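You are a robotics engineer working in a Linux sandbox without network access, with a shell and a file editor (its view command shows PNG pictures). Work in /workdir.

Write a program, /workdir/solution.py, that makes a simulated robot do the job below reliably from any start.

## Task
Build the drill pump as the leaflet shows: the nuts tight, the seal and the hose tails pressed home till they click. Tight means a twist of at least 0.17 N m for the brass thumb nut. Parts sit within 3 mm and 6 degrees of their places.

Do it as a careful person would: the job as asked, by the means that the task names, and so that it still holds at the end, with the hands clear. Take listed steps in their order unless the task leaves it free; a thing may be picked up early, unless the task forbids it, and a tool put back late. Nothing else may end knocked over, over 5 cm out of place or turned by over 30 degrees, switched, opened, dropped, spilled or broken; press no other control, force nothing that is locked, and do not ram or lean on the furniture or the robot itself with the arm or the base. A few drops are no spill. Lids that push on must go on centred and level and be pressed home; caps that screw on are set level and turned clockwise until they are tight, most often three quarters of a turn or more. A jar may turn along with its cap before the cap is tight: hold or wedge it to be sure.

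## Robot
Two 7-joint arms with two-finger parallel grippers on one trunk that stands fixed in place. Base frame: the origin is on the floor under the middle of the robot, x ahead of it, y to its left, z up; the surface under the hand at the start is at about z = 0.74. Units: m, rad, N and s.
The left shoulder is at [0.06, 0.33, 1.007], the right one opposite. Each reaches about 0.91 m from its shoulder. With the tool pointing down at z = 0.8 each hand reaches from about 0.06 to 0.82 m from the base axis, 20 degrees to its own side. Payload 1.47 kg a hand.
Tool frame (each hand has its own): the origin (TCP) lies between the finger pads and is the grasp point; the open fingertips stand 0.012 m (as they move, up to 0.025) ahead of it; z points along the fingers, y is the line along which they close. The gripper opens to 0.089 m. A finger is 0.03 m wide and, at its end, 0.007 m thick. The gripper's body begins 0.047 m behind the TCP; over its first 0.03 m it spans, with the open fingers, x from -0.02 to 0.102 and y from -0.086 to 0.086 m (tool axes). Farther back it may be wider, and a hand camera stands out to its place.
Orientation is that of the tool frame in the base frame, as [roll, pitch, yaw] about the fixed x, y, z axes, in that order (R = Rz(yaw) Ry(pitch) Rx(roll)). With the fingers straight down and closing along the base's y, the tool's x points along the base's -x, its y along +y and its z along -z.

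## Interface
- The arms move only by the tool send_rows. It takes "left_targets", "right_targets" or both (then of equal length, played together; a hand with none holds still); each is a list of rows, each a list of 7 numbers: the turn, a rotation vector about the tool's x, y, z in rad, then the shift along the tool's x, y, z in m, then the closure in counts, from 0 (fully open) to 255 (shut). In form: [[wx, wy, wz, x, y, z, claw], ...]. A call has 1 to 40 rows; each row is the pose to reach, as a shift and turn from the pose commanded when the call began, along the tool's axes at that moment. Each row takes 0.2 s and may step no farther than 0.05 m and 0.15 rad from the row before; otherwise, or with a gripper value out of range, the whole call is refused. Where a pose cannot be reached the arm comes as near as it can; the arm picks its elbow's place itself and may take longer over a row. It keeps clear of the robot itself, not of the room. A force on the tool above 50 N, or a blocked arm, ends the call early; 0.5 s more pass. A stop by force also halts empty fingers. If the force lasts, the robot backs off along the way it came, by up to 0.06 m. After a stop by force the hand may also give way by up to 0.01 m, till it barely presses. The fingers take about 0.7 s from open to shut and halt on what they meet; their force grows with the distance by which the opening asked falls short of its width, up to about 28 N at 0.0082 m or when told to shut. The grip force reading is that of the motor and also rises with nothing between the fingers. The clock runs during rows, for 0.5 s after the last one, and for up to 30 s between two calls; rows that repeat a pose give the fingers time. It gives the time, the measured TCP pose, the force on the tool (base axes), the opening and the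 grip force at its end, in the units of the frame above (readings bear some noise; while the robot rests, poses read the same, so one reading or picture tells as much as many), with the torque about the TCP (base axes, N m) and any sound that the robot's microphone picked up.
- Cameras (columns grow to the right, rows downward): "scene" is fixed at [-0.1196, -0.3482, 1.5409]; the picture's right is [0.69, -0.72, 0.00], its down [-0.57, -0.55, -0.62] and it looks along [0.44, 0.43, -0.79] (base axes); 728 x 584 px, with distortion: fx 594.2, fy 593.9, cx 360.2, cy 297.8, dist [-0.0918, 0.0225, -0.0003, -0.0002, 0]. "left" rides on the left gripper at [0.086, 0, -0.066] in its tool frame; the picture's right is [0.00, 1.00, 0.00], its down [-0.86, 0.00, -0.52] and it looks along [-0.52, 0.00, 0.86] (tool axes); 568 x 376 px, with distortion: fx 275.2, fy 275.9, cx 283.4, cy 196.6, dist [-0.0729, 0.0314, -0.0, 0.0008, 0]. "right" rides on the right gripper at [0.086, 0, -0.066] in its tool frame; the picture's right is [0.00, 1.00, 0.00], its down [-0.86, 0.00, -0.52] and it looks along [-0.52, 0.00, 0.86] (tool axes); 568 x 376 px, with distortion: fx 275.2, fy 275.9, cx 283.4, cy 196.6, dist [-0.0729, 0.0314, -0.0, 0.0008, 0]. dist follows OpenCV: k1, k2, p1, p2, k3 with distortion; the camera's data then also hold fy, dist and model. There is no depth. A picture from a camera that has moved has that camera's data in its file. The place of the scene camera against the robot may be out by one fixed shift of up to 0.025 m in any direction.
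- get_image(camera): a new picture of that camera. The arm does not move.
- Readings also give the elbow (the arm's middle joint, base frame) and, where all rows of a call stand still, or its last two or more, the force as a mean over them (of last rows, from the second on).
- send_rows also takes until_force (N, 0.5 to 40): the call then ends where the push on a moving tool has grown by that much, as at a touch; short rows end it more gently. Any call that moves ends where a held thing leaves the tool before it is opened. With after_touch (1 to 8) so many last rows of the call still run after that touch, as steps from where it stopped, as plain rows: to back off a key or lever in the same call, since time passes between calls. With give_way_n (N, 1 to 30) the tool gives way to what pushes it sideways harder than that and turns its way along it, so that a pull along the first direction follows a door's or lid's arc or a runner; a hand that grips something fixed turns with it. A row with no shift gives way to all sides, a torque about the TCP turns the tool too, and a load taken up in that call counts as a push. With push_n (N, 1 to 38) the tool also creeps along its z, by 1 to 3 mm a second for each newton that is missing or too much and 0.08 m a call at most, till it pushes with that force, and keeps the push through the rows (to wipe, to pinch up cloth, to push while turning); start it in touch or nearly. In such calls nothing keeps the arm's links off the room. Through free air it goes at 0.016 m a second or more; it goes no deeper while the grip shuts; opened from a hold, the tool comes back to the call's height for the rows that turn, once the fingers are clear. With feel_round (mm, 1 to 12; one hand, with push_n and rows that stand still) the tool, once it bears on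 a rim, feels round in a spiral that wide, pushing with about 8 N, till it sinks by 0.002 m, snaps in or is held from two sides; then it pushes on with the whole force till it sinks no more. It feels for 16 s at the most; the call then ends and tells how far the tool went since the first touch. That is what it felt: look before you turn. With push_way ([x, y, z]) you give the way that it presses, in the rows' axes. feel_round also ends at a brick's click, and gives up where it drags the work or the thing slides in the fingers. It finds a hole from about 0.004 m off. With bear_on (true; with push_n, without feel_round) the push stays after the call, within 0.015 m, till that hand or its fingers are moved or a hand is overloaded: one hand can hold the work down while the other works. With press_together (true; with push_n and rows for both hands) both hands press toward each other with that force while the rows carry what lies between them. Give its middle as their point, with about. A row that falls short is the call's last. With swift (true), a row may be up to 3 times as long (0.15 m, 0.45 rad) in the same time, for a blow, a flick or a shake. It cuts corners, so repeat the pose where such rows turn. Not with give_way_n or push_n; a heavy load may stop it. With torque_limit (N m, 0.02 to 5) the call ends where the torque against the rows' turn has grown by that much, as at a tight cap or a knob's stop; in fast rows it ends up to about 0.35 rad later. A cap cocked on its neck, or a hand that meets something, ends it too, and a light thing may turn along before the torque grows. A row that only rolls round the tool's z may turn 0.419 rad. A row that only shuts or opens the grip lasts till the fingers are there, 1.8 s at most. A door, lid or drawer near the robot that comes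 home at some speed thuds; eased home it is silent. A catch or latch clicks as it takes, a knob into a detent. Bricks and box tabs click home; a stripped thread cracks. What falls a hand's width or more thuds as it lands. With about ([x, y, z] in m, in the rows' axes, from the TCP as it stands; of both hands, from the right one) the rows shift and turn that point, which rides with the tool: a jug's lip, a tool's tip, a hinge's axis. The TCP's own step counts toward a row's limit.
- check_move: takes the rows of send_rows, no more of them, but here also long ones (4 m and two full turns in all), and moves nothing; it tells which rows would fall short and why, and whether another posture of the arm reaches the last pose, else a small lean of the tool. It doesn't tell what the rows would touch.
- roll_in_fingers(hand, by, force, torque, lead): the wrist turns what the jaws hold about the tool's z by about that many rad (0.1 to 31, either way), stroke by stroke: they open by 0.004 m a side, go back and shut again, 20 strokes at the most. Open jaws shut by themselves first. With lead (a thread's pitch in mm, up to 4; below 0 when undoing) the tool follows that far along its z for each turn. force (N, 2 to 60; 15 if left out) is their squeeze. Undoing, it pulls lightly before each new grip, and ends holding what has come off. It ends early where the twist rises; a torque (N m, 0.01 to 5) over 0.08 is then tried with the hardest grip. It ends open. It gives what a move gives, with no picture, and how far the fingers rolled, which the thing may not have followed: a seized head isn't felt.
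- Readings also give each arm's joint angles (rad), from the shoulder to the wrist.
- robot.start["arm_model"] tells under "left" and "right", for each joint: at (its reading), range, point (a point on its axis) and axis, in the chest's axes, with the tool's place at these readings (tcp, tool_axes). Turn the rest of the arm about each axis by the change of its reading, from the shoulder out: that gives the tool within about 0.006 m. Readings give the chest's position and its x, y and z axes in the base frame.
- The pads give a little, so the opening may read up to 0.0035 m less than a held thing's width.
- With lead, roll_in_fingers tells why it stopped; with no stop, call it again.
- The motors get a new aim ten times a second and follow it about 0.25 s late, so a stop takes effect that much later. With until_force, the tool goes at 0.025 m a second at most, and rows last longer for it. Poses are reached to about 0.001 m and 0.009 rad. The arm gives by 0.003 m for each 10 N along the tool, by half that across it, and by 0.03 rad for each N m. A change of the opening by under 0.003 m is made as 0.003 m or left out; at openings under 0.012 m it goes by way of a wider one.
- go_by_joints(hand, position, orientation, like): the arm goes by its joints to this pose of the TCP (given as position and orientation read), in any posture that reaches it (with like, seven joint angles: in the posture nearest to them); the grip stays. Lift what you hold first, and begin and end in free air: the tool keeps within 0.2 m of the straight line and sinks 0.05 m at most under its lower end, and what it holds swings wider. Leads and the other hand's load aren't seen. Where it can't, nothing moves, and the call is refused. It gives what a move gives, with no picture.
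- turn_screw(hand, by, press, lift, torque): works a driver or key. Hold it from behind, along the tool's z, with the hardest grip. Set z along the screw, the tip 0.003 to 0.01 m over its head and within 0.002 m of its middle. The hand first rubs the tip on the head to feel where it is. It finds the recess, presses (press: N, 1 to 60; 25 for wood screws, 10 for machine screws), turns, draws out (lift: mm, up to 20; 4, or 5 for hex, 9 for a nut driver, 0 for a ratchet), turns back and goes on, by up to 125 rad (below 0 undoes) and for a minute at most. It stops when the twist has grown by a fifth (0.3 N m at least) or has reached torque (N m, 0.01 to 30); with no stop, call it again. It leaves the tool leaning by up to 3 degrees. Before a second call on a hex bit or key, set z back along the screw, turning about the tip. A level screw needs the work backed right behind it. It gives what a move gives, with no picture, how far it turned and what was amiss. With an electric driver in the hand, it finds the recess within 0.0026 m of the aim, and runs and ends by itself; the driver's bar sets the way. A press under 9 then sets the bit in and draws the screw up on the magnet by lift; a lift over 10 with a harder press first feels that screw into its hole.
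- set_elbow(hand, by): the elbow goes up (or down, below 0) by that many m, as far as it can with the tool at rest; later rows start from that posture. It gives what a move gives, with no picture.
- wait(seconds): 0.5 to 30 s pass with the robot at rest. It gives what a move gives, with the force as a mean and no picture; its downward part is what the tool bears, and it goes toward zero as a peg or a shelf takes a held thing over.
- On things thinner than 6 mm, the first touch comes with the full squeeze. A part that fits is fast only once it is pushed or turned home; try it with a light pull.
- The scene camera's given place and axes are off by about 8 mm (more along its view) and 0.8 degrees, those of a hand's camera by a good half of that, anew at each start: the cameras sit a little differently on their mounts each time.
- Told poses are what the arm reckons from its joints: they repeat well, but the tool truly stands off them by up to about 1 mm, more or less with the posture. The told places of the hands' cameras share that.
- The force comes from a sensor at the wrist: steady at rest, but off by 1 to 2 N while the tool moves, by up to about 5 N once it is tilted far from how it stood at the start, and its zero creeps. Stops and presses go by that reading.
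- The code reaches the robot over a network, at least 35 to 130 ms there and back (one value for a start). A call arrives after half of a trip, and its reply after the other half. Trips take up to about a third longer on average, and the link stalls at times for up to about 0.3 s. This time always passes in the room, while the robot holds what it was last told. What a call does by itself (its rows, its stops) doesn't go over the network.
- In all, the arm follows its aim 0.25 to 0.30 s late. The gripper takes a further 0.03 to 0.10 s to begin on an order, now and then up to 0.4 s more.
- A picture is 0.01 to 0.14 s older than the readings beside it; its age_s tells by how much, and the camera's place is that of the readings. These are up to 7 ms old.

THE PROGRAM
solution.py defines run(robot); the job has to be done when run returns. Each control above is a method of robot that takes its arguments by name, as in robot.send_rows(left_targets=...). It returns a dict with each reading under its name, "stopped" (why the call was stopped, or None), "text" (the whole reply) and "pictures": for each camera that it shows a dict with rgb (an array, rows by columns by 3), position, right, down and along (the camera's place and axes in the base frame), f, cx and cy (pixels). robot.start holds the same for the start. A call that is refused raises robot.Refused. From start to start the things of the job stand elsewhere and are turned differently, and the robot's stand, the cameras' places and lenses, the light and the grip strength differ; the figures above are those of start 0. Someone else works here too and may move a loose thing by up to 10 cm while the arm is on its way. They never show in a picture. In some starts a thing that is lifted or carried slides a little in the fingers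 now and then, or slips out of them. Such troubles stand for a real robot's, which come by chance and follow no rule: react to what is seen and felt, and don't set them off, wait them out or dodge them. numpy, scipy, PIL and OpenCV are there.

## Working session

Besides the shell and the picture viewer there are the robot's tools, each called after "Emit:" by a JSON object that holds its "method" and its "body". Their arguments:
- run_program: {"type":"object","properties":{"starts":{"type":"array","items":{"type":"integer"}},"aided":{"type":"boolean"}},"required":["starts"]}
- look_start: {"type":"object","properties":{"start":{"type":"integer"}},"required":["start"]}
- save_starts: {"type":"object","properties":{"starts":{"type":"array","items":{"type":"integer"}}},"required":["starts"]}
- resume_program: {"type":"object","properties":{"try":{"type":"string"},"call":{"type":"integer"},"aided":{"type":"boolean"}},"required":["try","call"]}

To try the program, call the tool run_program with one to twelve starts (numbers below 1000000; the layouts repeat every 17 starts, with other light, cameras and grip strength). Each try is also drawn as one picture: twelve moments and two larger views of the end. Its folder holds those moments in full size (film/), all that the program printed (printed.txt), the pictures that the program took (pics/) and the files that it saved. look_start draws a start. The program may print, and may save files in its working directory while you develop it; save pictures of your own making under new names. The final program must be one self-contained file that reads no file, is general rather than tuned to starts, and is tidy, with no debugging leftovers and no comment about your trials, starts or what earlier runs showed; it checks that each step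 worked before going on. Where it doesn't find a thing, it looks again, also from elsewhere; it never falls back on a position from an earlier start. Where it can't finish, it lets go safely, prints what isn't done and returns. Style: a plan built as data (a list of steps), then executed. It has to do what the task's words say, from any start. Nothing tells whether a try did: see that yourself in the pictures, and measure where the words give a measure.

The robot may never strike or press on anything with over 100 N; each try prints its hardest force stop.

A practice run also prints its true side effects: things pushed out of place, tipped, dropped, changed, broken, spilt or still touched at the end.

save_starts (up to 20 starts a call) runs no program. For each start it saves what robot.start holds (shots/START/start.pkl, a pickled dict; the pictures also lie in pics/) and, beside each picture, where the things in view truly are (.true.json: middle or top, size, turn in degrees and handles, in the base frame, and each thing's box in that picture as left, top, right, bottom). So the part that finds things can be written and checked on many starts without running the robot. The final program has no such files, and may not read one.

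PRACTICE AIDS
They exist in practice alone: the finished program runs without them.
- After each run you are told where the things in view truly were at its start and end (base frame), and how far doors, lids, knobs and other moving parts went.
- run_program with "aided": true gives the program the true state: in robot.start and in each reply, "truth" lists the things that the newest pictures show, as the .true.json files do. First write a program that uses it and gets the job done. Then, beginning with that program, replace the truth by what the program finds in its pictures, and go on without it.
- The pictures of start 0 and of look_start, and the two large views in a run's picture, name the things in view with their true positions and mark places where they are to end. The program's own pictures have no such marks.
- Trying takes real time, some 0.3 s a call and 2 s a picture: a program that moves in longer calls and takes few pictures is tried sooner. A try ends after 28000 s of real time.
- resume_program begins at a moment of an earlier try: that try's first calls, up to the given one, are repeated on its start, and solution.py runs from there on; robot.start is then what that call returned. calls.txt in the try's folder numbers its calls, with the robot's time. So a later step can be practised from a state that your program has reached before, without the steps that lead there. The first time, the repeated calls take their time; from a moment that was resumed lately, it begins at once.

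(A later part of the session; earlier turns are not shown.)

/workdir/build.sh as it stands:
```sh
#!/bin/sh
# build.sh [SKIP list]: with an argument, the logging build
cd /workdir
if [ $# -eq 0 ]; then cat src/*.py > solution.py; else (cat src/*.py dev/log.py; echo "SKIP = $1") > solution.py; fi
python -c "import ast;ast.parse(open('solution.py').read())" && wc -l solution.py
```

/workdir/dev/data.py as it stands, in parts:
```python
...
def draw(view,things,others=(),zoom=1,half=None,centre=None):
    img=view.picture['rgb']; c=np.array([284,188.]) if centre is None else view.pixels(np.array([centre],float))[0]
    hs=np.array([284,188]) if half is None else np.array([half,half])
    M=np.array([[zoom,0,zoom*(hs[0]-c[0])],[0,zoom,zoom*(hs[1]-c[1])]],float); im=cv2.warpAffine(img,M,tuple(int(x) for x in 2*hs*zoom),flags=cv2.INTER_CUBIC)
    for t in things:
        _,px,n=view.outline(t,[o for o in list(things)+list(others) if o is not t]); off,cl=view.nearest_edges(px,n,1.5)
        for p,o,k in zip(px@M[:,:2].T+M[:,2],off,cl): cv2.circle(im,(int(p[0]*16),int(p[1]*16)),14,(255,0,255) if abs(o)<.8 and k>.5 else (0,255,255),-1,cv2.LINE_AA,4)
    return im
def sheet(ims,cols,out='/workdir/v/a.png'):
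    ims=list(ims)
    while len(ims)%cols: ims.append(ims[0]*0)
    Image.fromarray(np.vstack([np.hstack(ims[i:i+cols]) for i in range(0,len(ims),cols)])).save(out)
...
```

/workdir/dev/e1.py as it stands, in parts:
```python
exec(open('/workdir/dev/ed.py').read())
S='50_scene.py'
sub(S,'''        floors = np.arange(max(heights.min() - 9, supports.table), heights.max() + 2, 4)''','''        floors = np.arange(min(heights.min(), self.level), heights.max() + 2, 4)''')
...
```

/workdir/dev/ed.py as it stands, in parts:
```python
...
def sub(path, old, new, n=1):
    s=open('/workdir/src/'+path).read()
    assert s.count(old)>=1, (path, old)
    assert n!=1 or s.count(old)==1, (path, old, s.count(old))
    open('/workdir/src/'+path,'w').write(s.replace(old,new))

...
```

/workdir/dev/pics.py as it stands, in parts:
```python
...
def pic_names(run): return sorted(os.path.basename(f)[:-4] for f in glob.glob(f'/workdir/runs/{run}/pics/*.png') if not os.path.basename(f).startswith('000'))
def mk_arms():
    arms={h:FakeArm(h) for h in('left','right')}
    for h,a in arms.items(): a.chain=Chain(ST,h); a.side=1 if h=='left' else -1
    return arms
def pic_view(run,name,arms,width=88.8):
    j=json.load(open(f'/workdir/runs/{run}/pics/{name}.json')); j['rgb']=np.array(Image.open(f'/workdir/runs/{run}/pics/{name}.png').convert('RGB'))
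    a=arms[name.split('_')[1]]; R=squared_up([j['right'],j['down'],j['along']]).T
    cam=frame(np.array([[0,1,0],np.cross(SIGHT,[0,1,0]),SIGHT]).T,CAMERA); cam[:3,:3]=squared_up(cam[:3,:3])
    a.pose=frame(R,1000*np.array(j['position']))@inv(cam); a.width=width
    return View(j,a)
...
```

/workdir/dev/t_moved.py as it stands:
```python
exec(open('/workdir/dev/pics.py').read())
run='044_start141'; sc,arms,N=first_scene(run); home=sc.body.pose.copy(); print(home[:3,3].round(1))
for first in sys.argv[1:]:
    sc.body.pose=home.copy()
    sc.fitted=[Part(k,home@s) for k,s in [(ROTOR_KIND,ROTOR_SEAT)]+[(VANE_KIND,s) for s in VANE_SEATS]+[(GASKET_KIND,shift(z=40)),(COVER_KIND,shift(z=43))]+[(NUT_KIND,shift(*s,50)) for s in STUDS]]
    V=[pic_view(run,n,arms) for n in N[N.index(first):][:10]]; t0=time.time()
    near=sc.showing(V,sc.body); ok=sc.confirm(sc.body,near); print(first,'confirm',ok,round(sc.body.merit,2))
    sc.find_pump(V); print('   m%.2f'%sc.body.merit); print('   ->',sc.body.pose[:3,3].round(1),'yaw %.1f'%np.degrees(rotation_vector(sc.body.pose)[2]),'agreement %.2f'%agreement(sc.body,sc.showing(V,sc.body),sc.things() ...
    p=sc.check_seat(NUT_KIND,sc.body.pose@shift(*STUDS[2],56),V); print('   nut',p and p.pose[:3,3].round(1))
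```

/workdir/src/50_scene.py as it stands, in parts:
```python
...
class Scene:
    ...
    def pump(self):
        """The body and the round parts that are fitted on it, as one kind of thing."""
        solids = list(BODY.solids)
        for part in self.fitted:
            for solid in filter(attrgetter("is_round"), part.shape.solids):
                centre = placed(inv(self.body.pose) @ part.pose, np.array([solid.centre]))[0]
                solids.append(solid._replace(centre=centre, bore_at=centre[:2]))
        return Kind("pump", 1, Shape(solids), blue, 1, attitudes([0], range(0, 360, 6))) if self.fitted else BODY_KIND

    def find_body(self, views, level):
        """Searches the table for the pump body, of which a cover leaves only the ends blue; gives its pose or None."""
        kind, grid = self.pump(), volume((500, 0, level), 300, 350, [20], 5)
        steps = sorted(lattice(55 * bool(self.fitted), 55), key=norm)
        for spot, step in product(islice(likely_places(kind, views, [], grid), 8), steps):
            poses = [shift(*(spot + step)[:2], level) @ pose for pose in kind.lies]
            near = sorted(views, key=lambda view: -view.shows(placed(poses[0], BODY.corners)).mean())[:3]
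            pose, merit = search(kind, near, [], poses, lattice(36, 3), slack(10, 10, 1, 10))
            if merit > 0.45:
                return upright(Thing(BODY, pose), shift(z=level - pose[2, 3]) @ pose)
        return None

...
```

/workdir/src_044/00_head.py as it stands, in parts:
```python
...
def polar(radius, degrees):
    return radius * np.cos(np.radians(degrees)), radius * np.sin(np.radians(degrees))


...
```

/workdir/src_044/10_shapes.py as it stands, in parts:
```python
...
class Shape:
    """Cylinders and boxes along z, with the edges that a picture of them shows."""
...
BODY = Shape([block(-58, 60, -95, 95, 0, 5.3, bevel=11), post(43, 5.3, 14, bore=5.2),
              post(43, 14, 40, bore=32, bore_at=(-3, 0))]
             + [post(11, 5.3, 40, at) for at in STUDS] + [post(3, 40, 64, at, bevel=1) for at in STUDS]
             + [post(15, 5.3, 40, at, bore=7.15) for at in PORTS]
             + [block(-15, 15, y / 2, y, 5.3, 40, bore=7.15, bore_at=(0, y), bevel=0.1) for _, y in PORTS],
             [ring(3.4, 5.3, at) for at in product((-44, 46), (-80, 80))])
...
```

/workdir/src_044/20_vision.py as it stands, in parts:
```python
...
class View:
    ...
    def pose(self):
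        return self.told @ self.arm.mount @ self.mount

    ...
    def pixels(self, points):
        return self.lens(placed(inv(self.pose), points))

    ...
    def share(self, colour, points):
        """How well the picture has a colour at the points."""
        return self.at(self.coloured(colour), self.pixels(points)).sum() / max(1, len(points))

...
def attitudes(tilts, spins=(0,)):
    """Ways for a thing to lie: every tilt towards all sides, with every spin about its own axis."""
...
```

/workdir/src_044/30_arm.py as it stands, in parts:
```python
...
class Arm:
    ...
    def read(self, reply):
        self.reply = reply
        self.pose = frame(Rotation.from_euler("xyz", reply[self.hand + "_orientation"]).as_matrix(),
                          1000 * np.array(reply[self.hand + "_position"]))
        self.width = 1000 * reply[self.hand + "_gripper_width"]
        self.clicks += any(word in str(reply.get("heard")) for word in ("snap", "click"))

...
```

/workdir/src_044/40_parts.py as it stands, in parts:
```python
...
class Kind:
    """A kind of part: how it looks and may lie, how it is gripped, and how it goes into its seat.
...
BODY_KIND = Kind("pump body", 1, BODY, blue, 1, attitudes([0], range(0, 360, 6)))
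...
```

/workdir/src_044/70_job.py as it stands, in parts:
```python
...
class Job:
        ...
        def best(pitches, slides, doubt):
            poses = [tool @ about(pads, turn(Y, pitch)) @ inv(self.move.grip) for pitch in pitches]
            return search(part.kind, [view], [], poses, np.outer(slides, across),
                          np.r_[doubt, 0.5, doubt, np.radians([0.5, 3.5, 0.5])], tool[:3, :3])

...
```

```bash
cd /workdir; cat > /tmp/e.py <<'EOF'
exec(open('/workdir/dev/ed.py').read())
sub('50_scene.py','''        return Kind("pump", 1, Shape(solids), blue, 1, attitudes([0], range(0, 360, 6))) if self.fitted else BODY_KIND
''','''        shape = Shape(solids)
        shape.core = BODY.core[abs(BODY.core[:, 1]) > 50]       # a cover leaves only the ends blue
        return Kind("pump", 1, shape, blue, 1, attitudes([0], range(0, 360, 6))) if self.fitted else BODY_KIND
''')
sub('50_scene.py','''"""Searches the table for the pump body, of which a cover leaves only the ends blue; gives its pose or None."""''','''"""Searches the table for the pump body, with what is fitted on it; gives its pose or None."""''')
EOF
python /tmp/e.py; export OMP_NUM_THREADS=1
(python dev/t_nis.py 047_start151 20 45 62 86 96 106 116 126 136 146 > /tmp/a.txt &  python dev/t_nis.py 047_start154 > /tmp/b0.txt; cat /tmp/b0.txt;  python dev/t_moved.py 432_right 465_left; wait); cat /tmp/a.txt
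```

```text
0 11 find the pump body and the parts | 21 10 lay the gasket on | 44 10 tighten nut 1 | 68 10 set hose tail 1 into its port | 78 10 set hose tail 1 into its port | 88 10 set hose tail 1 into its port | 98 8 set hose tail 1 into its port | 
[424.6 -30.3 752.2]
432_right confirm False 0.13
   m0.82
   -> [363.1 -21.9 752.6] yaw -4.5 agreement 0.83 12s
   nut [337.2 -59.8 803.6]
465_left confirm False 0.1
   m0.80
   -> [350.4 -23.7 752.7] yaw -11.7 agreement 0.85 12s
   nut [319.9 -58.  803.5]
0 11 find the pump body and the parts | 20 10 lay the gasket on | 30 10 lay the gasket on | 45 10 lay the gasket on | 62 10 tighten nut 1 | 86 10 set hose tail 1 into its port | 96 10 set hose tail 1 into its port | 106 10 set hose tail 1 into its port | 116 10 set hose tail 1 into its port | 126 10 set hose tail 1 into its port | 136 10 set hose tail 1 into its port | 146 10 set hose tail 1 into its port | 156 10 set hose tail 1 into its port | 
thought [425.  -30.3 752.7] yaw -0.1 true [469. -31. 784.] -92.0
near 4 confirm False 0.12
spots [[470.0, 0.0], [730.0, -165.0], [340.0, -350.0], [720.0, 75.0], [445.0, -130.0], [475.0, -350.0], [200.0, -90.0], [445.0, 130.0]]
found (array([467.8, -31.9, 752.3]), np.float64(-2.1)) 1s
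4 True 0.716415517935646
thought [467.9 -30.7 752.4] yaw -2.1 true [469. -31. 784.] -92.0
near 4 confirm True 0.67
spots [[455.0, -65.0], [715.0, -160.0], [340.0, -350.0], [480.0, 65.0], [725.0, 80.0], [475.0, -350.0], [780.0, -45.0], [795.0, -265.0]]
found (array([468. , -31.5, 752.3]), np.float64(-2.0)) 1s
4 True 0.6701627568878253
thought [468.8 -31.9 752.9] yaw -2.1 true [435. -30. 784.] -91.0
near 4 confirm False 0.15
spots [[430.0, 25.0], [725.0, -160.0], [340.0, -350.0], [430.0, -110.0], [720.0, 70.0], [475.0, -350.0], [200.0, -90.0], [655.0, -45.0]]
found (array([434.1, -30.6, 752.3]), np.float64(-1.5)) 7s
4 True 0.7579860512405444
thought [433.1 -31.2 752.6] yaw -1.7 true [482. -29. 784.] -88.0
near 4 confirm False 0.1
spots [[470.0, 25.0], [730.0, -160.0], [340.0, -350.0], [475.0, -110.0], [720.0, 75.0], [475.0, -350.0], [200.0, -90.0], [665.0, -45.0]]
found (array([481.2, -28.9, 752.3]), np.float64(2.3)) 7s
4 True 0.772040832928587
thought [433.1 -31.2 752.6] yaw -1.7 true [482. -29. 784.] -88.0
near 4 confirm False 0.1
spots [[465.0, 25.0], [350.0, -350.0], [490.0, -105.0], [730.0, -175.0], [720.0, 75.0], [200.0, -75.0], [675.0, -55.0], [480.0, -325.0]]
found (array([481.4, -28.8, 752.3]), np.float64(2.3)) 7s
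4 True 0.7189636116761438
thought [433.1 -31.2 752.6] yaw -1.7 true [482. -29. 784.] -88.0
near 4 confirm False 0.11
spots [[475.0, -80.0], [715.0, -160.0], [470.0, 55.0], [345.0, -350.0], [725.0, 80.0], [480.0, -350.0], [795.0, -265.0], [780.0, -45.0]]
found (array([481.3, -28.8, 752.3]), np.float64(2.3)) 10s
4 True 0.6891341143141984
thought [433.1 -31.2 752.6] yaw -1.7 true [482. -29. 784.] -88.0
near 4 confirm False 0.13
spots [[475.0, 30.0], [725.0, -160.0], [455.0, -350.0], [720.0, 65.0], [480.0, -105.0], [305.0, -350.0], [200.0, -70.0], [360.0, -35.0]]
found (array([481.4, -28.5, 752.3]), np.float64(2.3)) 8s
4 True 0.7146970341406594
thought [433.1 -31.2 752.6] yaw -1.7 true [482. -29. 784.] -88.0
near 4 confirm False 0.11
spots [[460.0, 20.0], [485.0, -110.0], [320.0, -350.0], [720.0, 80.0], [455.0, -350.0], [690.0, -155.0], [645.0, -30.0], [355.0, -60.0]]
found (array([481.5, -29.2, 752.3]), np.float64(2.3)) 7s
4 True 0.6991060096366747
thought [433.1 -31.2 752.6] yaw -1.7 true [482. -29. 784.] -88.0
near 4 confirm False 0.12
spots [[480.0, -80.0], [725.0, -145.0], [475.0, 55.0], [720.0, 70.0], [365.0, -350.0], [500.0, -350.0], [200.0, -140.0], [360.0, -10.0]]
found (array([481.4, -28.9, 752.3]), np.float64(2.3)) 10s
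4 True 0.7928781051809353
thought [433.1 -31.2 752.6] yaw -1.7 true [482. -29. 784.] -88.0
near 4 confirm False 0.11
spots [[470.0, 30.0], [430.0, -350.0], [455.0, 350.0], [735.0, -165.0], [720.0, 65.0], [475.0, -105.0], [200.0, -50.0], [660.0, -55.0]]
found (array([480.9, -29.1, 752.3]), np.float64(2.3)) 7s
4 True 0.7437783875655681
```

```bash
cd /workdir; export OMP_NUM_THREADS=1; python dev/t_nis.py 047_start154 21 44 68 78 88 | grep -v spots; ./build.sh; awk 'length>120' solution.py; grep -n "print(\|open(\|pickle\|truth" solution.py; python -m pyflakes solution.py 2>/dev/null; cp solution.py sol_048.py; rm -rf src_048; cp -r src src_048
```

```text
0 11 find the pump body and the parts | 21 10 lay the gasket on | 44 10 tighten nut 1 | 68 10 set hose tail 1 into its port | 78 10 set hose tail 1 into its port | 88 10 set hose tail 1 into its port | 98 8 set hose tail 1 into its port | 
thought [525.2  69.4 752.2] yaw -0.1 true [579.  70. 784.] -89.0
near 4 confirm False 0.09
found (array([578. ,  69.8, 751.3]), np.float64(0.5)) 1s
4 True 0.7085210163719559
thought [577.7  69.9 752.1] yaw -5.8 true [523.  77. 784.] -99.0
near 4 confirm False 0.14
found (array([521.9,  77.6, 751.3]), np.float64(-9.3)) 27s
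4 True 0.6924326196252628
thought [523.   76.4 751.8] yaw -9.8 true [559.  73. 784.] -102.0
near 4 confirm False 0.13
found (array([558.6,  73.2, 751.3]), np.float64(-11.4)) 32s
4 True 0.6950322928658322
thought [523.   76.4 751.8] yaw -9.8 true [559.  73. 784.] -102.0
near 4 confirm False 0.12
found (array([558.6,  73.1, 751.3]), np.float64(-11.5)) 29s
4 True 0.7132736730106995
thought [523.   76.4 751.8] yaw -9.8 true [559.  73. 784.] -102.0
near 4 confirm False 0.14
found (array([558.6,  73.4, 751.3]), np.float64(-11.5)) 33s
4 True 0.7295839474022611
1835 solution.py
1802:                print(f"{step.words}: {trouble}")
1833:            print("Not done: " + "; ".join(step.words for step in plan[number:]) + ".")
1835:    print("The pump is built.")
```

Emit:
{"method": "run_program", "body": {"starts": [155,156,157,158,159,160,161,162,163,164,165,166]}}

```text
start 155: the program ran to its end; ended at 1202 s after 424 calls; force stops 0; side effects: none; picture: runs/048_start155/film.png
truly, at the start (base frame, m): pump rotor middle [0.439, 0.344, 0.791], turned 119.0 degrees; pump vane middle [0.29, 0.32, 0.764], turned 0.0 degrees; pump vane middle [0.29, 0.275, 0.764], turned 0.0 degrees; pump vane middle [0.29, 0.23, 0.764], turned 0.0 degrees; pump vane middle [0.29, 0.185, 0.764], turned 0.0 degrees; pump gasket middle [0.477, -0.135, 0.763], turned -90.0 degrees; pump cover middle [0.507, 0.231, 0.763], turned -94.0 degrees; brass thumb nut middle [0.208, -0.137, 0.751], turned -91.0 degrees; brass thumb nut middle [0.252, 0.135, 0.761], turned -30.0 degrees; brass thumb nut middle [0.247, 0.01, 0.761], turned -37.0 degrees; shaft seal middle [0.338, 0.334, 0.758], turned -77.0 degrees; hose tail middle [0.321, -0.192, 0.764], turned 75.0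 degrees; hose tail middle [0.408, -0.055, 0.764], turned -99.0 degrees; pump body middle [0.426, 0.07, 0.784], turned -90.0 degrees; pump parts board middle [0.39, 0.07, 0.753], turned -90.0 degrees; chalk reel middle [0.495, -0.316, 0.794], turned -78.0 degrees
truly, at the end (base frame, m): pump rotor middle [0.425, 0.07, 0.798], turned 90.0 degrees; pump gasket middle [0.432, 0.069, 0.794], turned -91.0 degrees; pump cover middle [0.422, 0.075, 0.806], turned 29.0 degrees; brass thumb nut middle [0.401, 0.03, 0.811], turned 119.0 degrees; brass thumb nut middle [0.471, 0.068, 0.811], turned -71.0 degrees; brass thumb nut middle [0.403, 0.11, 0.811], turned -11.0 degrees; shaft seal middle [0.425, 0.069, 0.816], turned -175.0 degrees; hose tail middle [0.424, -0.007, 0.806], turned -108.0 degrees; hose tail middle [0.427, 0.145, 0.806], turned 164.0 degrees
set hose tail 1 into its port: the hose tail is not where it was
The pump is built.

start 156: the program ran to its end; ended at 1289 s after 479 calls; force stops 0; side effects: none; picture: runs/048_start156/film.png
truly, at the start (base frame, m): pump rotor middle [0.332, 0.133, 0.791], turned 8.0 degrees; pump vane middle [0.39, 0.17, 0.764], turned 0.0 degrees; pump vane middle [0.39, 0.125, 0.764], turned 0.0 degrees; pump vane middle [0.39, 0.08, 0.764], turned 0.0 degrees; pump vane middle [0.39, 0.035, 0.764], turned 0.0 degrees; pump gasket middle [0.577, -0.285, 0.763], turned -90.0 degrees; pump cover middle [0.632, 0.129, 0.763], turned 130.0 degrees; brass thumb nut middle [0.613, -0.05, 0.761], turned 114.0 degrees; brass thumb nut middle [0.327, -0.24, 0.761], turned -120.0 degrees; brass thumb nut middle [0.327, -0.305, 0.761], turned -3.0 degrees; shaft seal middle [0.449, 0.202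, 0.758], turned -30.0 degrees; hose tail middle [0.388, -0.085, 0.765], turned -22.0 degrees; hose tail middle [0.717, -0.243, 0.752], turned 14.0 degrees; pump body middle [0.526, -0.08, 0.784], turned -90.0 degrees; pump parts board middle [0.49, -0.08, 0.753], turned -90.0 degrees; earplug box middle [0.475, -0.465, 0.791], turned -98.0 degrees
truly, at the end (base frame, m): pump rotor middle [0.526, -0.081, 0.798], turned -91.0 degrees; pump cover middle [0.522, -0.075, 0.806], turned 30.0 degrees; brass thumb nut middle [0.572, -0.081, 0.811], turned 117.0 degrees; brass thumb nut middle [0.503, -0.041, 0.811], turned 136.0 degrees; brass thumb nut middle [0.503, -0.121, 0.811], turned -3.0 degrees; shaft seal middle [0.526, -0.081, 0.816], turned -179.0 degrees; hose tail middle [0.526, -0.005, 0.806], turned 22.0 degrees; hose tail middle [0.526, -0.157, 0.806], turned 106.0 degrees
set nut 2 on its stud: the fingers did not get the thumb nut
set nut 2 on its stud: the left arm did not get through: stopped in row 5 (left hand): the held thing left the tool; the commanded pose is now the measured one
The pump is built.

start 157: the program ran to its end; ended at 1279 s after 479 calls; force stops 0; side effects: none; picture: runs/048_start157/film.png
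truly, at the start (base frame, m): pump rotor middle [0.532, 0.072, 0.791], turned -107.0 degrees; pump vane middle [0.29, 0.32, 0.764], turned 0.0 degrees; pump vane middle [0.29, 0.275, 0.764], turned 0.0 degrees; pump vane middle [0.29, 0.23, 0.764], turned 0.0 degrees; pump vane middle [0.29, 0.185, 0.764], turned 0.0 degrees; pump gasket middle [0.477, -0.135, 0.763], turned -90.0 degrees; pump cover middle [0.512, 0.269, 0.763], turned -105.0 degrees; brass thumb nut middle [0.554, -0.032, 0.761], turned 151.0 degrees; brass thumb nut middle [0.295, 0.089, 0.761], turned 75.0 degrees; brass thumb nut middle [0.209, -0.157, 0.751], turned 89.0 degrees; shaft seal middle [0.356, 0.354, 0.758], turned -142.0 degrees; hose tail middle [0.321, -0.039, 0.764], turned 87.0 degrees; hose tail middle [0.385, -0.108, 0.764], turned 36.0 degrees; chalk reel middle [0.495, -0.316, 0.794], turned -78.0 degrees; earplug box middle [0.375, -0.315, 0.791], turned -98.0 degrees; pump body middle [0.426, 0.07, 0.784], turned -90.0 degrees
truly, at the end (base frame, m): pump rotor middle [0.426, 0.068, 0.798], turned -91.0 degrees; pump gasket middle [0.433, 0.068, 0.794], turned -90.0 degrees; pump cover middle [0.423, 0.062, 0.806], turned 150.0 degrees; brass thumb nut middle [0.472, 0.068, 0.811], turned 49.0 degrees; brass thumb nut middle [0.403, 0.108, 0.811], turned 62.0 degrees; brass thumb nut middle [0.403, 0.028, 0.811], turned -69.0 degrees; shaft seal middle [0.426, 0.068, 0.816], turned -95.0 degrees; hose tail middle [0.426, -0.008, 0.806], turned -34.0 degrees; hose tail middle [0.426, 0.144, 0.806], turned 14.0 degrees
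slide vane 2 into its slot: the right arm did not get through: stopped in row 5 (right hand): the held thing left the tool; the commanded pose is now the measured one
slide vane 4 into its slot: the right arm did not get through: stopped in row 5 (right hand): the held thing left the tool; the commanded pose is now the measured one
The pump is built.

start 158: the program ran to its end; ended at 1130 s after 402 calls; force stops 0; side effects: none; picture: runs/048_start158/film.png
truly, at the start (base frame, m): pump rotor middle [0.37, 0.167, 0.791], turned -170.0 degrees; pump vane middle [0.29, 0.22, 0.764], turned 0.0 degrees; pump vane middle [0.29, 0.175, 0.764], turned 0.0 degrees; pump vane middle [0.29, 0.13, 0.764], turned 0.0 degrees; pump vane middle [0.29, 0.085, 0.764], turned 0.0 degrees; pump gasket middle [0.477, -0.235, 0.763], turned -90.0 degrees; pump cover middle [0.541, 0.2, 0.763], turned -123.0 degrees; brass thumb nut middle [0.549, -0.076, 0.761], turned -44.0 degrees; brass thumb nut middle [0.272, 0.015, 0.761], turned -105.0 degrees; brass thumb nut middle [0.278, -0.029, 0.761], turned -62.0 degrees; shaft seal middle [0.531, 0.022, 0.758], turned 141.0 degrees; hose tail middle [0.546, -0.136, 0.764], turned 117.0 degrees; hose tail middle [0.28, -0.14, 0.764], turned 47.0 degrees; pump body middle [0.426, -0.03, 0.784], turned -90.0 degrees; pump parts board middle [0.39, -0.03, 0.753], turned -90.0 degrees; blue work t-shirt middle [0.449, 0.407, 0.79], its own corners (two of the hem, then the upper outer ends) [[0.406, 0.308, 0.746], [0.424, 0.34, 0.745], [0.489, 0.31, 0.774], [0.474, 0.31, 0.748]], the middle of its top edge [0.47, 0.466, 0.822], 12% lying open
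truly, at the end (base frame, m): pump rotor middle [0.427, -0.031, 0.798], turned -90.0 degrees; pump gasket middle [0.435, -0.031, 0.794], turned -90.0 degrees; pump cover middle [0.424, -0.025, 0.806], turned 30.0 degrees; brass thumb nut middle [0.473, -0.031, 0.811], turned -60.0 degrees; brass thumb nut middle [0.404, 0.009, 0.811], turned -149.0 degrees; brass thumb nut middle [0.404, -0.071, 0.811], turned -112.0 degrees; shaft seal middle [0.428, -0.031, 0.816], turned 159.0 degrees; hose tail middle [0.427, 0.045, 0.806], turned -153.0 degrees; hose tail middle [0.426, -0.107, 0.806], turned -137.0 degrees
set hose tail 1 into its port: the hose tail is not where it was
The pump is built.

start 159: the program ran to its end; ended at 1153 s after 411 calls; force stops 0; side effects: none; picture: runs/048_start159/film.png
truly, at the start (base frame, m): pump rotor middle [0.328, 0.183, 0.791], turned 9.0 degrees; pump vane middle [0.39, 0.27, 0.764], turned 0.0 degrees; pump vane middle [0.39, 0.225, 0.764], turned 0.0 degrees; pump vane middle [0.39, 0.18, 0.764], turned 0.0 degrees; pump vane middle [0.39, 0.135, 0.764], turned 0.0 degrees; pump gasket middle [0.577, -0.185, 0.763], turned -90.0 degrees; pump cover middle [0.595, 0.262, 0.763], turned 143.0 degrees; brass thumb nut middle [0.651, -0.025, 0.761], turned 55.0 degrees; brass thumb nut middle [0.348, -0.22, 0.761], turned -90.0 degrees; brass thumb nut middle [0.384, -0.006, 0.761], turned 31.0 degrees; shaft seal middle [0.466, 0.295, 0.758], turned 163.0 degrees; hose tail middle [0.419, -0.076, 0.764], turned 1.0 degrees; hose tail middle [0.358, -0.068, 0.764], turned -116.0 degrees; pump body middle [0.526, 0.02, 0.784], turned -90.0 degrees; pump parts board middle [0.49, 0.02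, 0.753], turned -90.0 degrees; blue work t-shirt middle [0.549, 0.457, 0.79], its own corners (two of the hem, then the upper outer ends) [[0.506, 0.358, 0.746], [0.524, 0.39, 0.745], [0.589, 0.36, 0.774], [0.574, 0.36, 0.748]], the middle of its top edge [0.57, 0.516, 0.822], 12% lying open
truly, at the end (base frame, m): pump gasket middle [0.532, 0.019, 0.794], turned -90.0 degrees; pump cover middle [0.521, 0.014, 0.806], turned 149.0 degrees; brass thumb nut middle [0.502, -0.02, 0.811], turned 68.0 degrees; brass thumb nut middle [0.571, 0.02, 0.811], turned -116.0 degrees; brass thumb nut middle [0.502, 0.06, 0.811], turned -25.0 degrees; shaft seal middle [0.525, 0.02, 0.816], turned 144.0 degrees; hose tail middle [0.525, -0.056, 0.806], turned -80.0 degrees; hose tail middle [0.525, 0.096, 0.806], turned 46.0 degrees
The pump is built.

start 160: the program ran to its end; ended at 1062 s after 374 calls; force stops 0; side effects: none; picture: runs/048_start160/film.png
truly, at the start (base frame, m): pump rotor middle [0.284, 0.138, 0.791], turned 89.0 degrees; pump vane middle [0.34, 0.27, 0.764], turned 0.0 degrees; pump vane middle [0.34, 0.225, 0.764], turned 0.0 degrees; pump vane middle [0.34, 0.18, 0.764], turned 0.0 degrees; pump vane middle [0.34, 0.135, 0.764], turned 0.0 degrees; pump gasket middle [0.527, -0.185, 0.763], turned -90.0 degrees; pump cover middle [0.59, 0.199, 0.763], turned 125.0 degrees; brass thumb nut middle [0.359, 0.1, 0.761], turned -112.0 degrees; brass thumb nut middle [0.281, -0.173, 0.761], turned -2.0 degrees; brass thumb nut middle [0.339, -0.17, 0.761], turned 37.0 degrees; shaft seal middle [0.284, 0.308, 0.755], turned 22.0 degrees; hose tail middle [0.28, -0.064, 0.764], turned 99.0 degrees; hose tail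 middle [0.312, 0.027, 0.764], turned -80.0 degrees; blue work t-shirt middle [0.499, 0.456, 0.79], its own corners (two of the hem, then the upper outer ends) [[0.456, 0.358, 0.746], [0.475, 0.39, 0.745], [0.539, 0.36, 0.774], [0.524, 0.36, 0.748]], the middle of its top edge [0.52, 0.515, 0.822], 12% lying open; grey laundry tub middle [0.505, 0.46, 0.782], turned -90.0 degrees; pump body middle [0.476, 0.02, 0.784], turned -90.0 degrees
truly, at the end (base frame, m): pump rotor middle [0.475, 0.018, 0.798], turned 88.0 degrees; pump vane middle [0.474, -0.002, 0.78], turned 88.0 degrees; pump vane middle [0.495, 0.017, 0.78], turned -2.0 degrees; pump vane middle [0.475, 0.037, 0.78], turned 87.0 degrees; pump vane middle [0.456, 0.019, 0.78], turned 178.0 degrees; pump gasket middle [0.482, 0.018, 0.794], turned -90.0 degrees; pump cover middle [0.471, 0.024, 0.806], turned 30.0 degrees; brass thumb nut middle [0.452, 0.058, 0.811], turned -13.0 degrees; brass thumb nut middle [0.452, -0.022, 0.811], turned -14.0 degrees; brass thumb nut middle [0.521, 0.018, 0.811], turned -61.0 degrees; shaft seal middle [0.474, 0.018, 0.816], turned -170.0 degrees; hose tail middle [0.475, 0.094, 0.806], turned 177.0 degrees; hose tail middle [0.475, -0.058, 0.806], turned -60.0 degrees
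The pump is built.

start 161: the program ran to its end; ended at 1218 s after 458 calls; force stops 0; side effects: none; picture: runs/048_start161/film.png
truly, at the start (base frame, m): pump rotor middle [0.336, -0.012, 0.791], turned 114.0 degrees; pump vane middle [0.39, 0.27, 0.764], turned 0.0 degrees; pump vane middle [0.39, 0.225, 0.764], turned 0.0 degrees; pump vane middle [0.39, 0.18, 0.764], turned 0.0 degrees; pump vane middle [0.39, 0.135, 0.764], turned 0.0 degrees; pump gasket middle [0.577, -0.185, 0.763], turned -90.0 degrees; pump cover middle [0.588, 0.263, 0.763], turned 33.0 degrees; brass thumb nut middle [0.635, 0.0, 0.761], turned -8.0 degrees; brass thumb nut middle [0.428, -0.238, 0.761], turned 20.0 degrees; brass thumb nut middle [0.34, -0.229, 0.761], turned -151.0 degrees; shaft seal middle [0.627, 0.084, 0.758], turned -20.0 degrees; hose tail middle [0.369, 0.051, 0.765], turned -91.0 degrees; hose tail middle [0.703, -0.188, 0.752], turned 133.0 degrees; earplug box middle [0.475, -0.365, 0.791], turned -98.0 degrees; blue work t-shirt middle [0.549, 0.457, 0.79], its own corners (two of the hem, then the upper outer ends) [[0.506, 0.358, 0.746], [0.524, 0.39, 0.745], [0.589, 0.36, 0.774], [0.574, 0.36, 0.748]], the middle of its top edge [0.57, 0.516, 0.822], 12% lying open; pump body middle [0.526, 0.02, 0.784], turned -90.0 degrees
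truly, at the end (base frame, m): pump rotor middle [0.524, 0.019, 0.798], turned 2.0 degrees; pump gasket middle [0.521, 0.025, 0.794], turned 30.0 degrees; pump cover middle [0.532, 0.02, 0.806], turned -90.0 degrees; brass thumb nut middle [0.501, 0.059, 0.811], turned -36.0 degrees; brass thumb nut middle [0.501, -0.02, 0.811], turned -172.0 degrees; brass thumb nut middle [0.57, 0.02, 0.811], turned 154.0 degrees; shaft seal middle [0.525, 0.02, 0.816], turned -26.0 degrees; hose tail middle [0.524, 0.096, 0.806], turned 139.0 degrees; hose tail middle [0.525, -0.056, 0.806], turned -109.0 degrees
slide vane 3 into its slot: the right arm did not get through: stopped in row 6 (right hand): the held thing left the tool; the commanded pose is now the measured one
The pump is built.

start 162: the program ran to its end; ended at 1299 s after 478 calls; force stops 0; side effects: none; picture: runs/048_start162/film.png
truly, at the start (base frame, m): pump rotor middle [0.345, 0.131, 0.791], turned 165.0 degrees; pump vane middle [0.29, 0.17, 0.764], turned 0.0 degrees; pump vane middle [0.29, 0.125, 0.764], turned 0.0 degrees; pump vane middle [0.29, 0.08, 0.764], turned 0.0 degrees; pump vane middle [0.29, 0.035, 0.764], turned 0.0 degrees; pump gasket middle [0.477, -0.285, 0.763], turned -90.0 degrees; pump cover middle [0.499, 0.113, 0.763], turned 78.0 degrees; brass thumb nut middle [0.21, -0.254, 0.751], turned 95.0 degrees; brass thumb nut middle [0.52, -0.074, 0.761], turned 4.0 degrees; brass thumb nut middle [0.526, -0.181, 0.761], turned 51.0 degrees; shaft seal middle [0.284, -0.034, 0.758], turned -137.0 degrees; hose tail middle [0.3, -0.141, 0.765], turned -72.0 degrees; hose tail middle [0.292, -0.255, 0.765], turned -23.0 degrees; blue work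 t-shirt middle [0.449, 0.357, 0.79], its own corners (two of the hem, then the upper outer ends) [[0.406, 0.258, 0.746], [0.424, 0.29, 0.745], [0.489, 0.26, 0.774], [0.474, 0.26, 0.748]], the middle of its top edge [0.47, 0.416, 0.822], 12% lying open; pump body middle [0.426, -0.08, 0.784], turned -90.0 degrees; grey laundry tub middle [0.455, 0.36, 0.782], turned -90.0 degrees
truly, at the end (base frame, m): pump rotor middle [0.423, -0.081, 0.798], turned -93.0 degrees; pump gasket middle [0.43, -0.082, 0.794], turned -92.0 degrees; pump cover middle [0.419, -0.074, 0.806], turned 28.0 degrees; brass thumb nut middle [0.399, -0.12, 0.811], turned 41.0 degrees; brass thumb nut middle [0.469, -0.082, 0.811], turned -41.0 degrees; brass thumb nut middle [0.401, -0.04, 0.811], turned 54.0 degrees; shaft seal middle [0.423, -0.081, 0.816], turned 62.0 degrees; hose tail middle [0.425, -0.005, 0.806], turned -13.0 degrees; hose tail middle [0.421, -0.157, 0.806], turned 169.0 degrees; folded blue work t-shirt middle [0.404, -0.549, 0.769], turned -89.0 degrees
slide vane 4 into its slot: the right arm did not get through: stopped in row 6 (right hand): the held thing left the tool; the commanded pose is now the measured one
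The pump is built.

start 163: the program ran to its end; ended at 1368 s after 525 calls; force stops 0; side effects: none; picture: runs/048_start163/film.png
truly, at the start (base frame, m): pump rotor middle [0.315, -0.066, 0.791], turned -96.0 degrees; pump vane middle [0.34, 0.22, 0.764], turned 0.0 degrees; pump vane middle [0.34, 0.175, 0.764], turned 0.0 degrees; pump vane middle [0.34, 0.13, 0.764], turned 0.0 degrees; pump vane middle [0.34, 0.085, 0.764], turned 0.0 degrees; pump gasket middle [0.527, -0.235, 0.763], turned -90.0 degrees; pump cover middle [0.598, 0.203, 0.763], turned 12.0 degrees; brass thumb nut middle [0.597, 0.051, 0.761], turned -153.0 degrees; brass thumb nut middle [0.259, -0.259, 0.751], turned 89.0 degrees; brass thumb nut middle [0.351, -0.222, 0.761], turned -118.0 degrees; shaft seal middle [0.276, 0.065, 0.758], turned -177.0 degrees; hose tail middle [0.341, 0.011, 0.764], turned -9.0 degrees; hose tail middle [0.6, -0.106, 0.764], turned -111.0 degrees; pump body middle [0.476, -0.03, 0.784], turned -90.0 degrees; pump parts board middle [0.44, -0.03, 0.753], turned -90.0 degrees; earplug box middle [0.425, -0.415, 0.791], turned -98.0 degrees
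truly, at the end (base frame, m): pump rotor middle [0.474, -0.031, 0.798], turned -89.0 degrees; pump gasket middle [0.481, -0.032, 0.794], turned -91.0 degrees; pump cover middle [0.481, -0.032, 0.806], turned -91.0 degrees; brass thumb nut middle [0.52, -0.031, 0.811], turned 64.0 degrees; brass thumb nut middle [0.45, -0.071, 0.811], turned -31.0 degrees; brass thumb nut middle [0.451, 0.009, 0.811], turned -162.0 degrees; shaft seal middle [0.474, -0.031, 0.816], turned -31.0 degrees; hose tail middle [0.475, 0.045, 0.806], turned 16.0 degrees; hose tail middle [0.473, -0.107, 0.806], turned -42.0 degrees
set nut 2 on its stud: the fingers did not get the thumb nut
set hose tail 2 into its port: the fingers met something beside the hose tail
The pump is built.

start 164: the program ran to its end; ended at 1476 s after 554 calls; force stops 0; side effects: none; picture: runs/048_start164/film.png
truly, at the start (base frame, m): pump rotor middle [0.525, 0.17, 0.796], turned -90.0 degrees; pump vane middle [0.44, 0.27, 0.764], turned 0.0 degrees; pump vane middle [0.44, 0.225, 0.764], turned 0.0 degrees; pump vane middle [0.44, 0.18, 0.764], turned 0.0 degrees; pump vane middle [0.44, 0.135, 0.764], turned 0.0 degrees; pump gasket middle [0.627, -0.185, 0.763], turned -90.0 degrees; pump cover middle [0.665, 0.228, 0.763], turned 158.0 degrees; brass thumb nut middle [0.413, -0.025, 0.761], turned -21.0 degrees; brass thumb nut middle [0.521, -0.241, 0.761], turned 175.0 degrees; brass thumb nut middle [0.449, -0.198, 0.761], turned 37.0 degrees; shaft seal middle [0.367, 0.223, 0.755], turned -121.0 degrees; hose tail middle [0.432, 0.044, 0.764], turned 98.0 degrees; hose tail middle [0.349, -0.186, 0.752], turned 177.0 degrees; pump parts board middle [0.54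, 0.02, 0.753], turned -90.0 degrees; pump body middle [0.576, 0.02, 0.784], turned -90.0 degrees; earplug box middle [0.525, -0.365, 0.791], turned -98.0 degrees
truly, at the end (base frame, m): pump rotor middle [0.574, 0.02, 0.798], turned -6.0 degrees; pump gasket middle [0.57, 0.026, 0.794], turned 25.0 degrees; pump cover middle [0.569, 0.014, 0.806], turned 145.0 degrees; brass thumb nut middle [0.554, 0.062, 0.811], turned -114.0 degrees; brass thumb nut middle [0.548, -0.018, 0.811], turned -79.0 degrees; brass thumb nut middle [0.62, 0.016, 0.811], turned -81.0 degrees; shaft seal middle [0.573, 0.02, 0.816], turned -123.0 degrees; hose tail middle [0.58, 0.096, 0.806], turned 174.0 degrees; hose tail middle [0.567, -0.056, 0.806], turned -77.0 degrees
slide vane 2 into its slot: the right arm did not get through: stopped in row 5 (right hand): the held thing left the tool; the commanded pose is now the measured one
slide vane 3 into its slot: the left arm did not get through: stopped in row 19 (left hand): the held thing left the tool; the commanded pose is now the measured one
lay the gasket on: the right arm did not get through: stopped in row 6 (right hand): the held thing left the tool; the commanded pose is now the measured one
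The pump is built.

start 165: the program ran to its end; ended at 1211 s after 406 calls; force stops 0; side effects: none; picture: runs/048_start165/film.png
truly, at the start (base frame, m): pump rotor middle [0.471, 0.209, 0.791], turned 71.0 degrees; pump vane middle [0.39, 0.22, 0.764], turned 0.0 degrees; pump vane middle [0.39, 0.175, 0.764], turned 0.0 degrees; pump vane middle [0.39, 0.13, 0.764], turned 0.0 degrees; pump vane middle [0.39, 0.085, 0.764], turned 0.0 degrees; pump gasket middle [0.577, -0.235, 0.763], turned -90.0 degrees; pump cover middle [0.654, 0.187, 0.764], turned 110.0 degrees; brass thumb nut middle [0.362, -0.085, 0.761], turned -45.0 degrees; brass thumb nut middle [0.328, -0.194, 0.761], turned -122.0 degrees; brass thumb nut middle [0.387, -0.147, 0.761], turned 178.0 degrees; shaft seal middle [0.411, 0.043, 0.758], turned -5.0 degrees; hose tail middle [0.395, -0.23, 0.764], turned -154.0 degrees; hose tail middle [0.308, -0.297, 0.754], turned -149.0 degrees; pump body middle [0.526, -0.03, 0.784], turned -90.0 degrees; pump parts board middle [0.49, -0.03, 0.753], turned -90.0 degrees; earplug box middle [0.475, -0.415, 0.791], turned -98.0 degrees
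truly, at the end (base frame, m): pump rotor middle [0.525, -0.032, 0.798], turned 1.0 degrees; pump gasket middle [0.532, -0.032, 0.794], turned -89.0 degrees; pump cover middle [0.52, -0.038, 0.806], turned 151.0 degrees; brass thumb nut middle [0.502, -0.071, 0.811], turned 129.0 degrees; brass thumb nut middle [0.57, -0.031, 0.811], turned 35.0 degrees; brass thumb nut middle [0.501, 0.008, 0.811], turned 76.0 degrees; shaft seal middle [0.524, -0.032, 0.816], turned -3.0 degrees; hose tail middle [0.523, 0.045, 0.806], turned -103.0 degrees; hose tail middle [0.526, -0.107, 0.806], turned 176.0 degrees
The pump is built.

start 166: the program ran to its end; ended at 1227 s after 420 calls; force stops 0; side effects: none; picture: runs/048_start166/film.png
truly, at the start (base frame, m): pump rotor middle [0.544, 0.237, 0.791], turned 136.0 degrees; pump vane middle [0.39, 0.32, 0.764], turned 0.0 degrees; pump vane middle [0.39, 0.275, 0.764], turned 0.0 degrees; pump vane middle [0.39, 0.23, 0.764], turned 0.0 degrees; pump vane middle [0.39, 0.185, 0.764], turned 0.0 degrees; pump gasket middle [0.577, -0.135, 0.763], turned -90.0 degrees; pump cover middle [0.658, 0.179, 0.763], turned 171.0 degrees; brass thumb nut middle [0.365, 0.121, 0.761], turned 143.0 degrees; brass thumb nut middle [0.396, -0.063, 0.761], turned 5.0 degrees; brass thumb nut middle [0.416, 0.035, 0.761], turned -60.0 degrees; shaft seal middle [0.328, 0.272, 0.758], turned 93.0 degrees; hose tail middle [0.358, 0.073, 0.764], turned 43.0 degrees; hose tail middle [0.491, -0.13, 0.764], turned 53.0 degrees; blue work t-shirt middle [0.549, 0.507, 0.79], its own corners (two of the hem, then the upper outer ends) [[0.506, 0.408, 0.746], [0.524, 0.44, 0.745], [0.589, 0.41, 0.774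], [0.574, 0.41, 0.748]], the middle of its top edge [0.57, 0.566, 0.822], 12% lying open; grey laundry tub middle [0.555, 0.51, 0.782], turned -90.0 degrees; pump body middle [0.526, 0.07, 0.784], turned -90.0 degrees
truly, at the end (base frame, m): pump rotor middle [0.526, 0.073, 0.798], turned 178.0 degrees; pump gasket middle [0.523, 0.079, 0.794], turned 29.0 degrees; pump cover middle [0.523, 0.08, 0.806], turned 29.0 degrees; brass thumb nut middle [0.503, 0.034, 0.811], turned -157.0 degrees; brass thumb nut middle [0.573, 0.072, 0.811], turned -67.0 degrees; brass thumb nut middle [0.505, 0.114, 0.811], turned -69.0 degrees; shaft seal middle [0.526, 0.073, 0.816], turned -45.0 degrees; hose tail middle [0.528, 0.149, 0.806], turned 87.0 degrees; hose tail middle [0.525, -0.003, 0.806], turned -110.0 degrees
The pump is built.
```

```bash
cd /workdir; cat dev/pics.py; ls runs/048_start157 runs/048_start157/film; ls runs/048_start157/pics | head -8; ls runs/048_start157/pics | wc -l; sed -n 100,112p runs/048_start157/calls.txt | cut -c1-200; grep -c . runs/048_start157/calls.txt; cmp solution.py sol_048.py && echo same
```

```text
# views from a try's pics folder
exec(open('/workdir/dev/data.py').read())
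def pic_names(run): return sorted(os.path.basename(f)[:-4] for f in glob.glob(f'/workdir/runs/{run}/pics/*.png') if not os.path.basename(f).startswith('000'))
def mk_arms():
    arms={h:FakeArm(h) for h in('left','right')}
    for h,a in arms.items(): a.chain=Chain(ST,h); a.side=1 if h=='left' else -1
    return arms
def pic_view(run,name,arms,width=88.8):
    j=json.load(open(f'/workdir/runs/{run}/pics/{name}.json')); j['rgb']=np.array(Image.open(f'/workdir/runs/{run}/pics/{name}.png').convert('RGB'))
    a=arms[name.split('_')[1]]; R=squared_up([j['right'],j['down'],j['along']]).T
    cam=frame(np.array([[0,1,0],np.cross(SIGHT,[0,1,0]),SIGHT]).T,CAMERA); cam[:3,:3]=squared_up(cam[:3,:3])
    a.pose=frame(R,1000*np.array(j['position']))@inv(cam); a.width=width
    return View(j,a)
def first_scene(run):
    arms=mk_arms(); N=pic_names(run); V=[pic_view(run,n,arms) for n in N[:11]]; sc=Scene(list(arms.values()))
    sc.set_up(sc.find_body(V[:1],752.)); assert sc.calibrate(V); return sc,arms,N
runs/048_start157:
calls.txt
film
film.png
pics
printed.txt
solution.py

runs/048_start157/film:
00_0s.png
01_33s.png
02_95s.png
03_125s.png
04_159s.png
05_224s.png
06_285s.png
07_401s.png
08_495s.png
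09_743s.png
10_1167s.png
11_1279s.png
000_left.json
000_left.png
000_right.json
000_right.png
000_scene.json
000_scene.png
004_left.json
004_left.png
180
100 191.7 s go_by_joints
101 191.8 s get_image
102 201.0 s go_by_joints
103 204.4 s go_by_joints
104 205.8 s send_rows
105 206.0 s check_move
106 209.6 s send_rows
107 209.7 s get_image
108 210.0 s check_move
109 211.2 s send_rows
110 212.4 s send_rows
111 215.3 s send_rows
112 216.3 s send_rows
479
same
```

View /workdir/runs/048_start164/film.png

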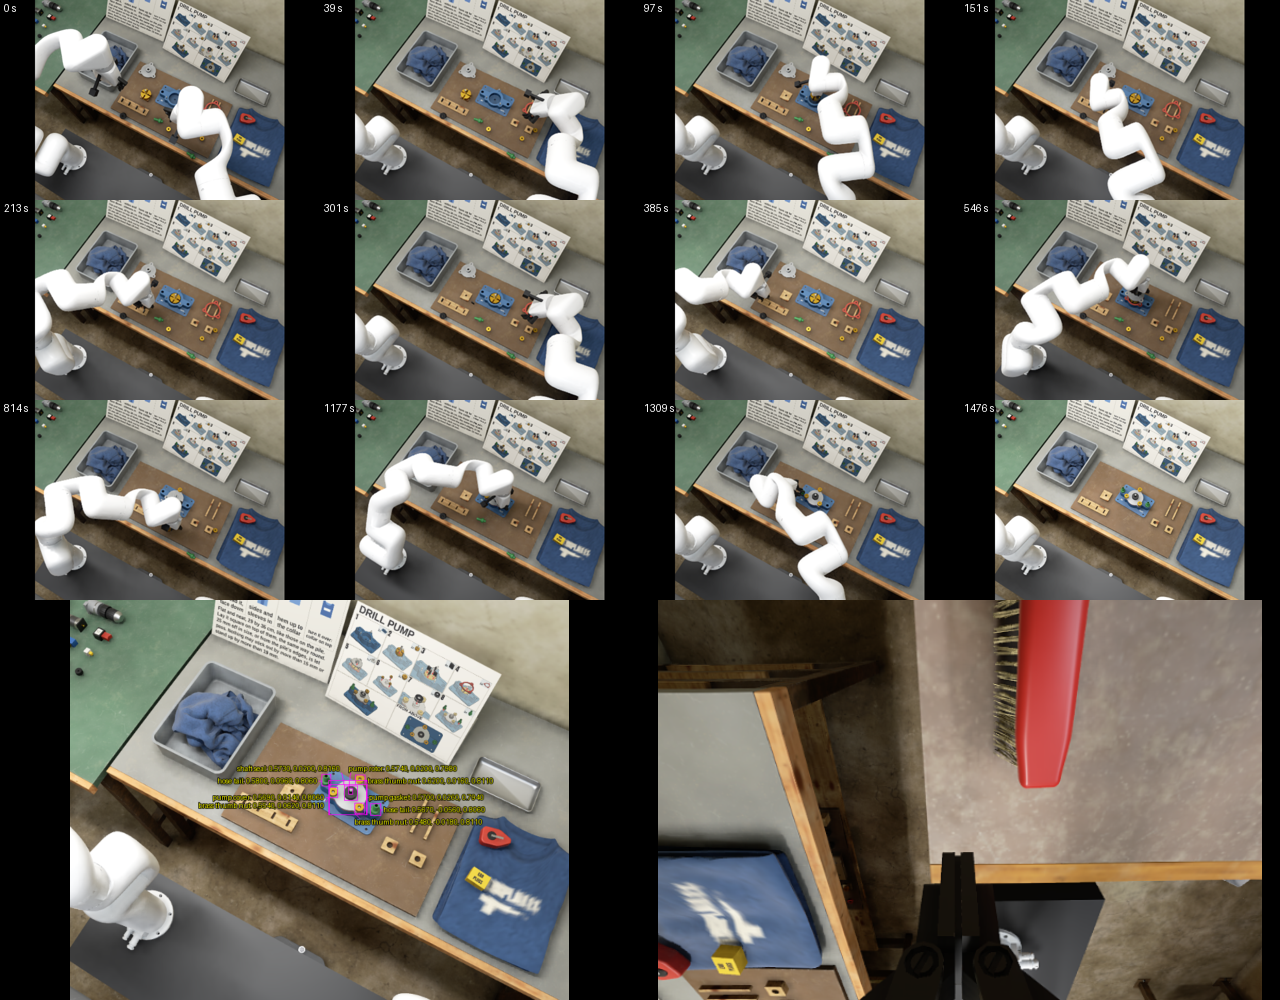

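```bash
cd /workdir; cat > dev/v_inside.py <<'EOF'
exec(open('/workdir/dev/pics.py').read())
B={155:(426,70),156:(526,-80),157:(426,70),158:(426,-30),159:(526,20),160:(476,20),161:(526,20),162:(426,-80),163:(476,-30),164:(576,20),165:(526,-30),166:(526,70)}
ims=[]
for s,(x,y) in B.items():
    run=f'048_start{s}'; arms=mk_arms(); best=None
    c=np.array([x-1,y-1,795.]); rim=np.array([c+(*polar(39,b),0) for b in range(0,360,10)]); inner=np.array([c+(*polar(20,b),-10) for b in range(0,360,10)])
    for n in pic_names(run):
        v=pic_view(run,n,arms); px=v.pixels(np.vstack([rim,inner]))
        if (px<0).any() or (px>(568,376)).any() or norm(v.pose[:3,3]-c)>220: continue
        sc=min(max(v.share(red,rim+(dx,dy,0)) for dx in(-4,-2,0,2,4) for dy in (-4,-2,0,2,4)),0.6)+v.share(brass,inner)
        if best is None or sc>best[0]-0.02: best=(sc,n,v)
    sc,n,v=best; im=draw(v,[],zoom=1.6,half=100,centre=c); cv2.putText(im,f'{s} {n}',(4,16),0,0.55,(255,255,0),2); ims.append(im)
sheet(ims,4)
EOF
OMP_NUM_THREADS=1 python dev/v_inside.py
```

```text
(no output)
```

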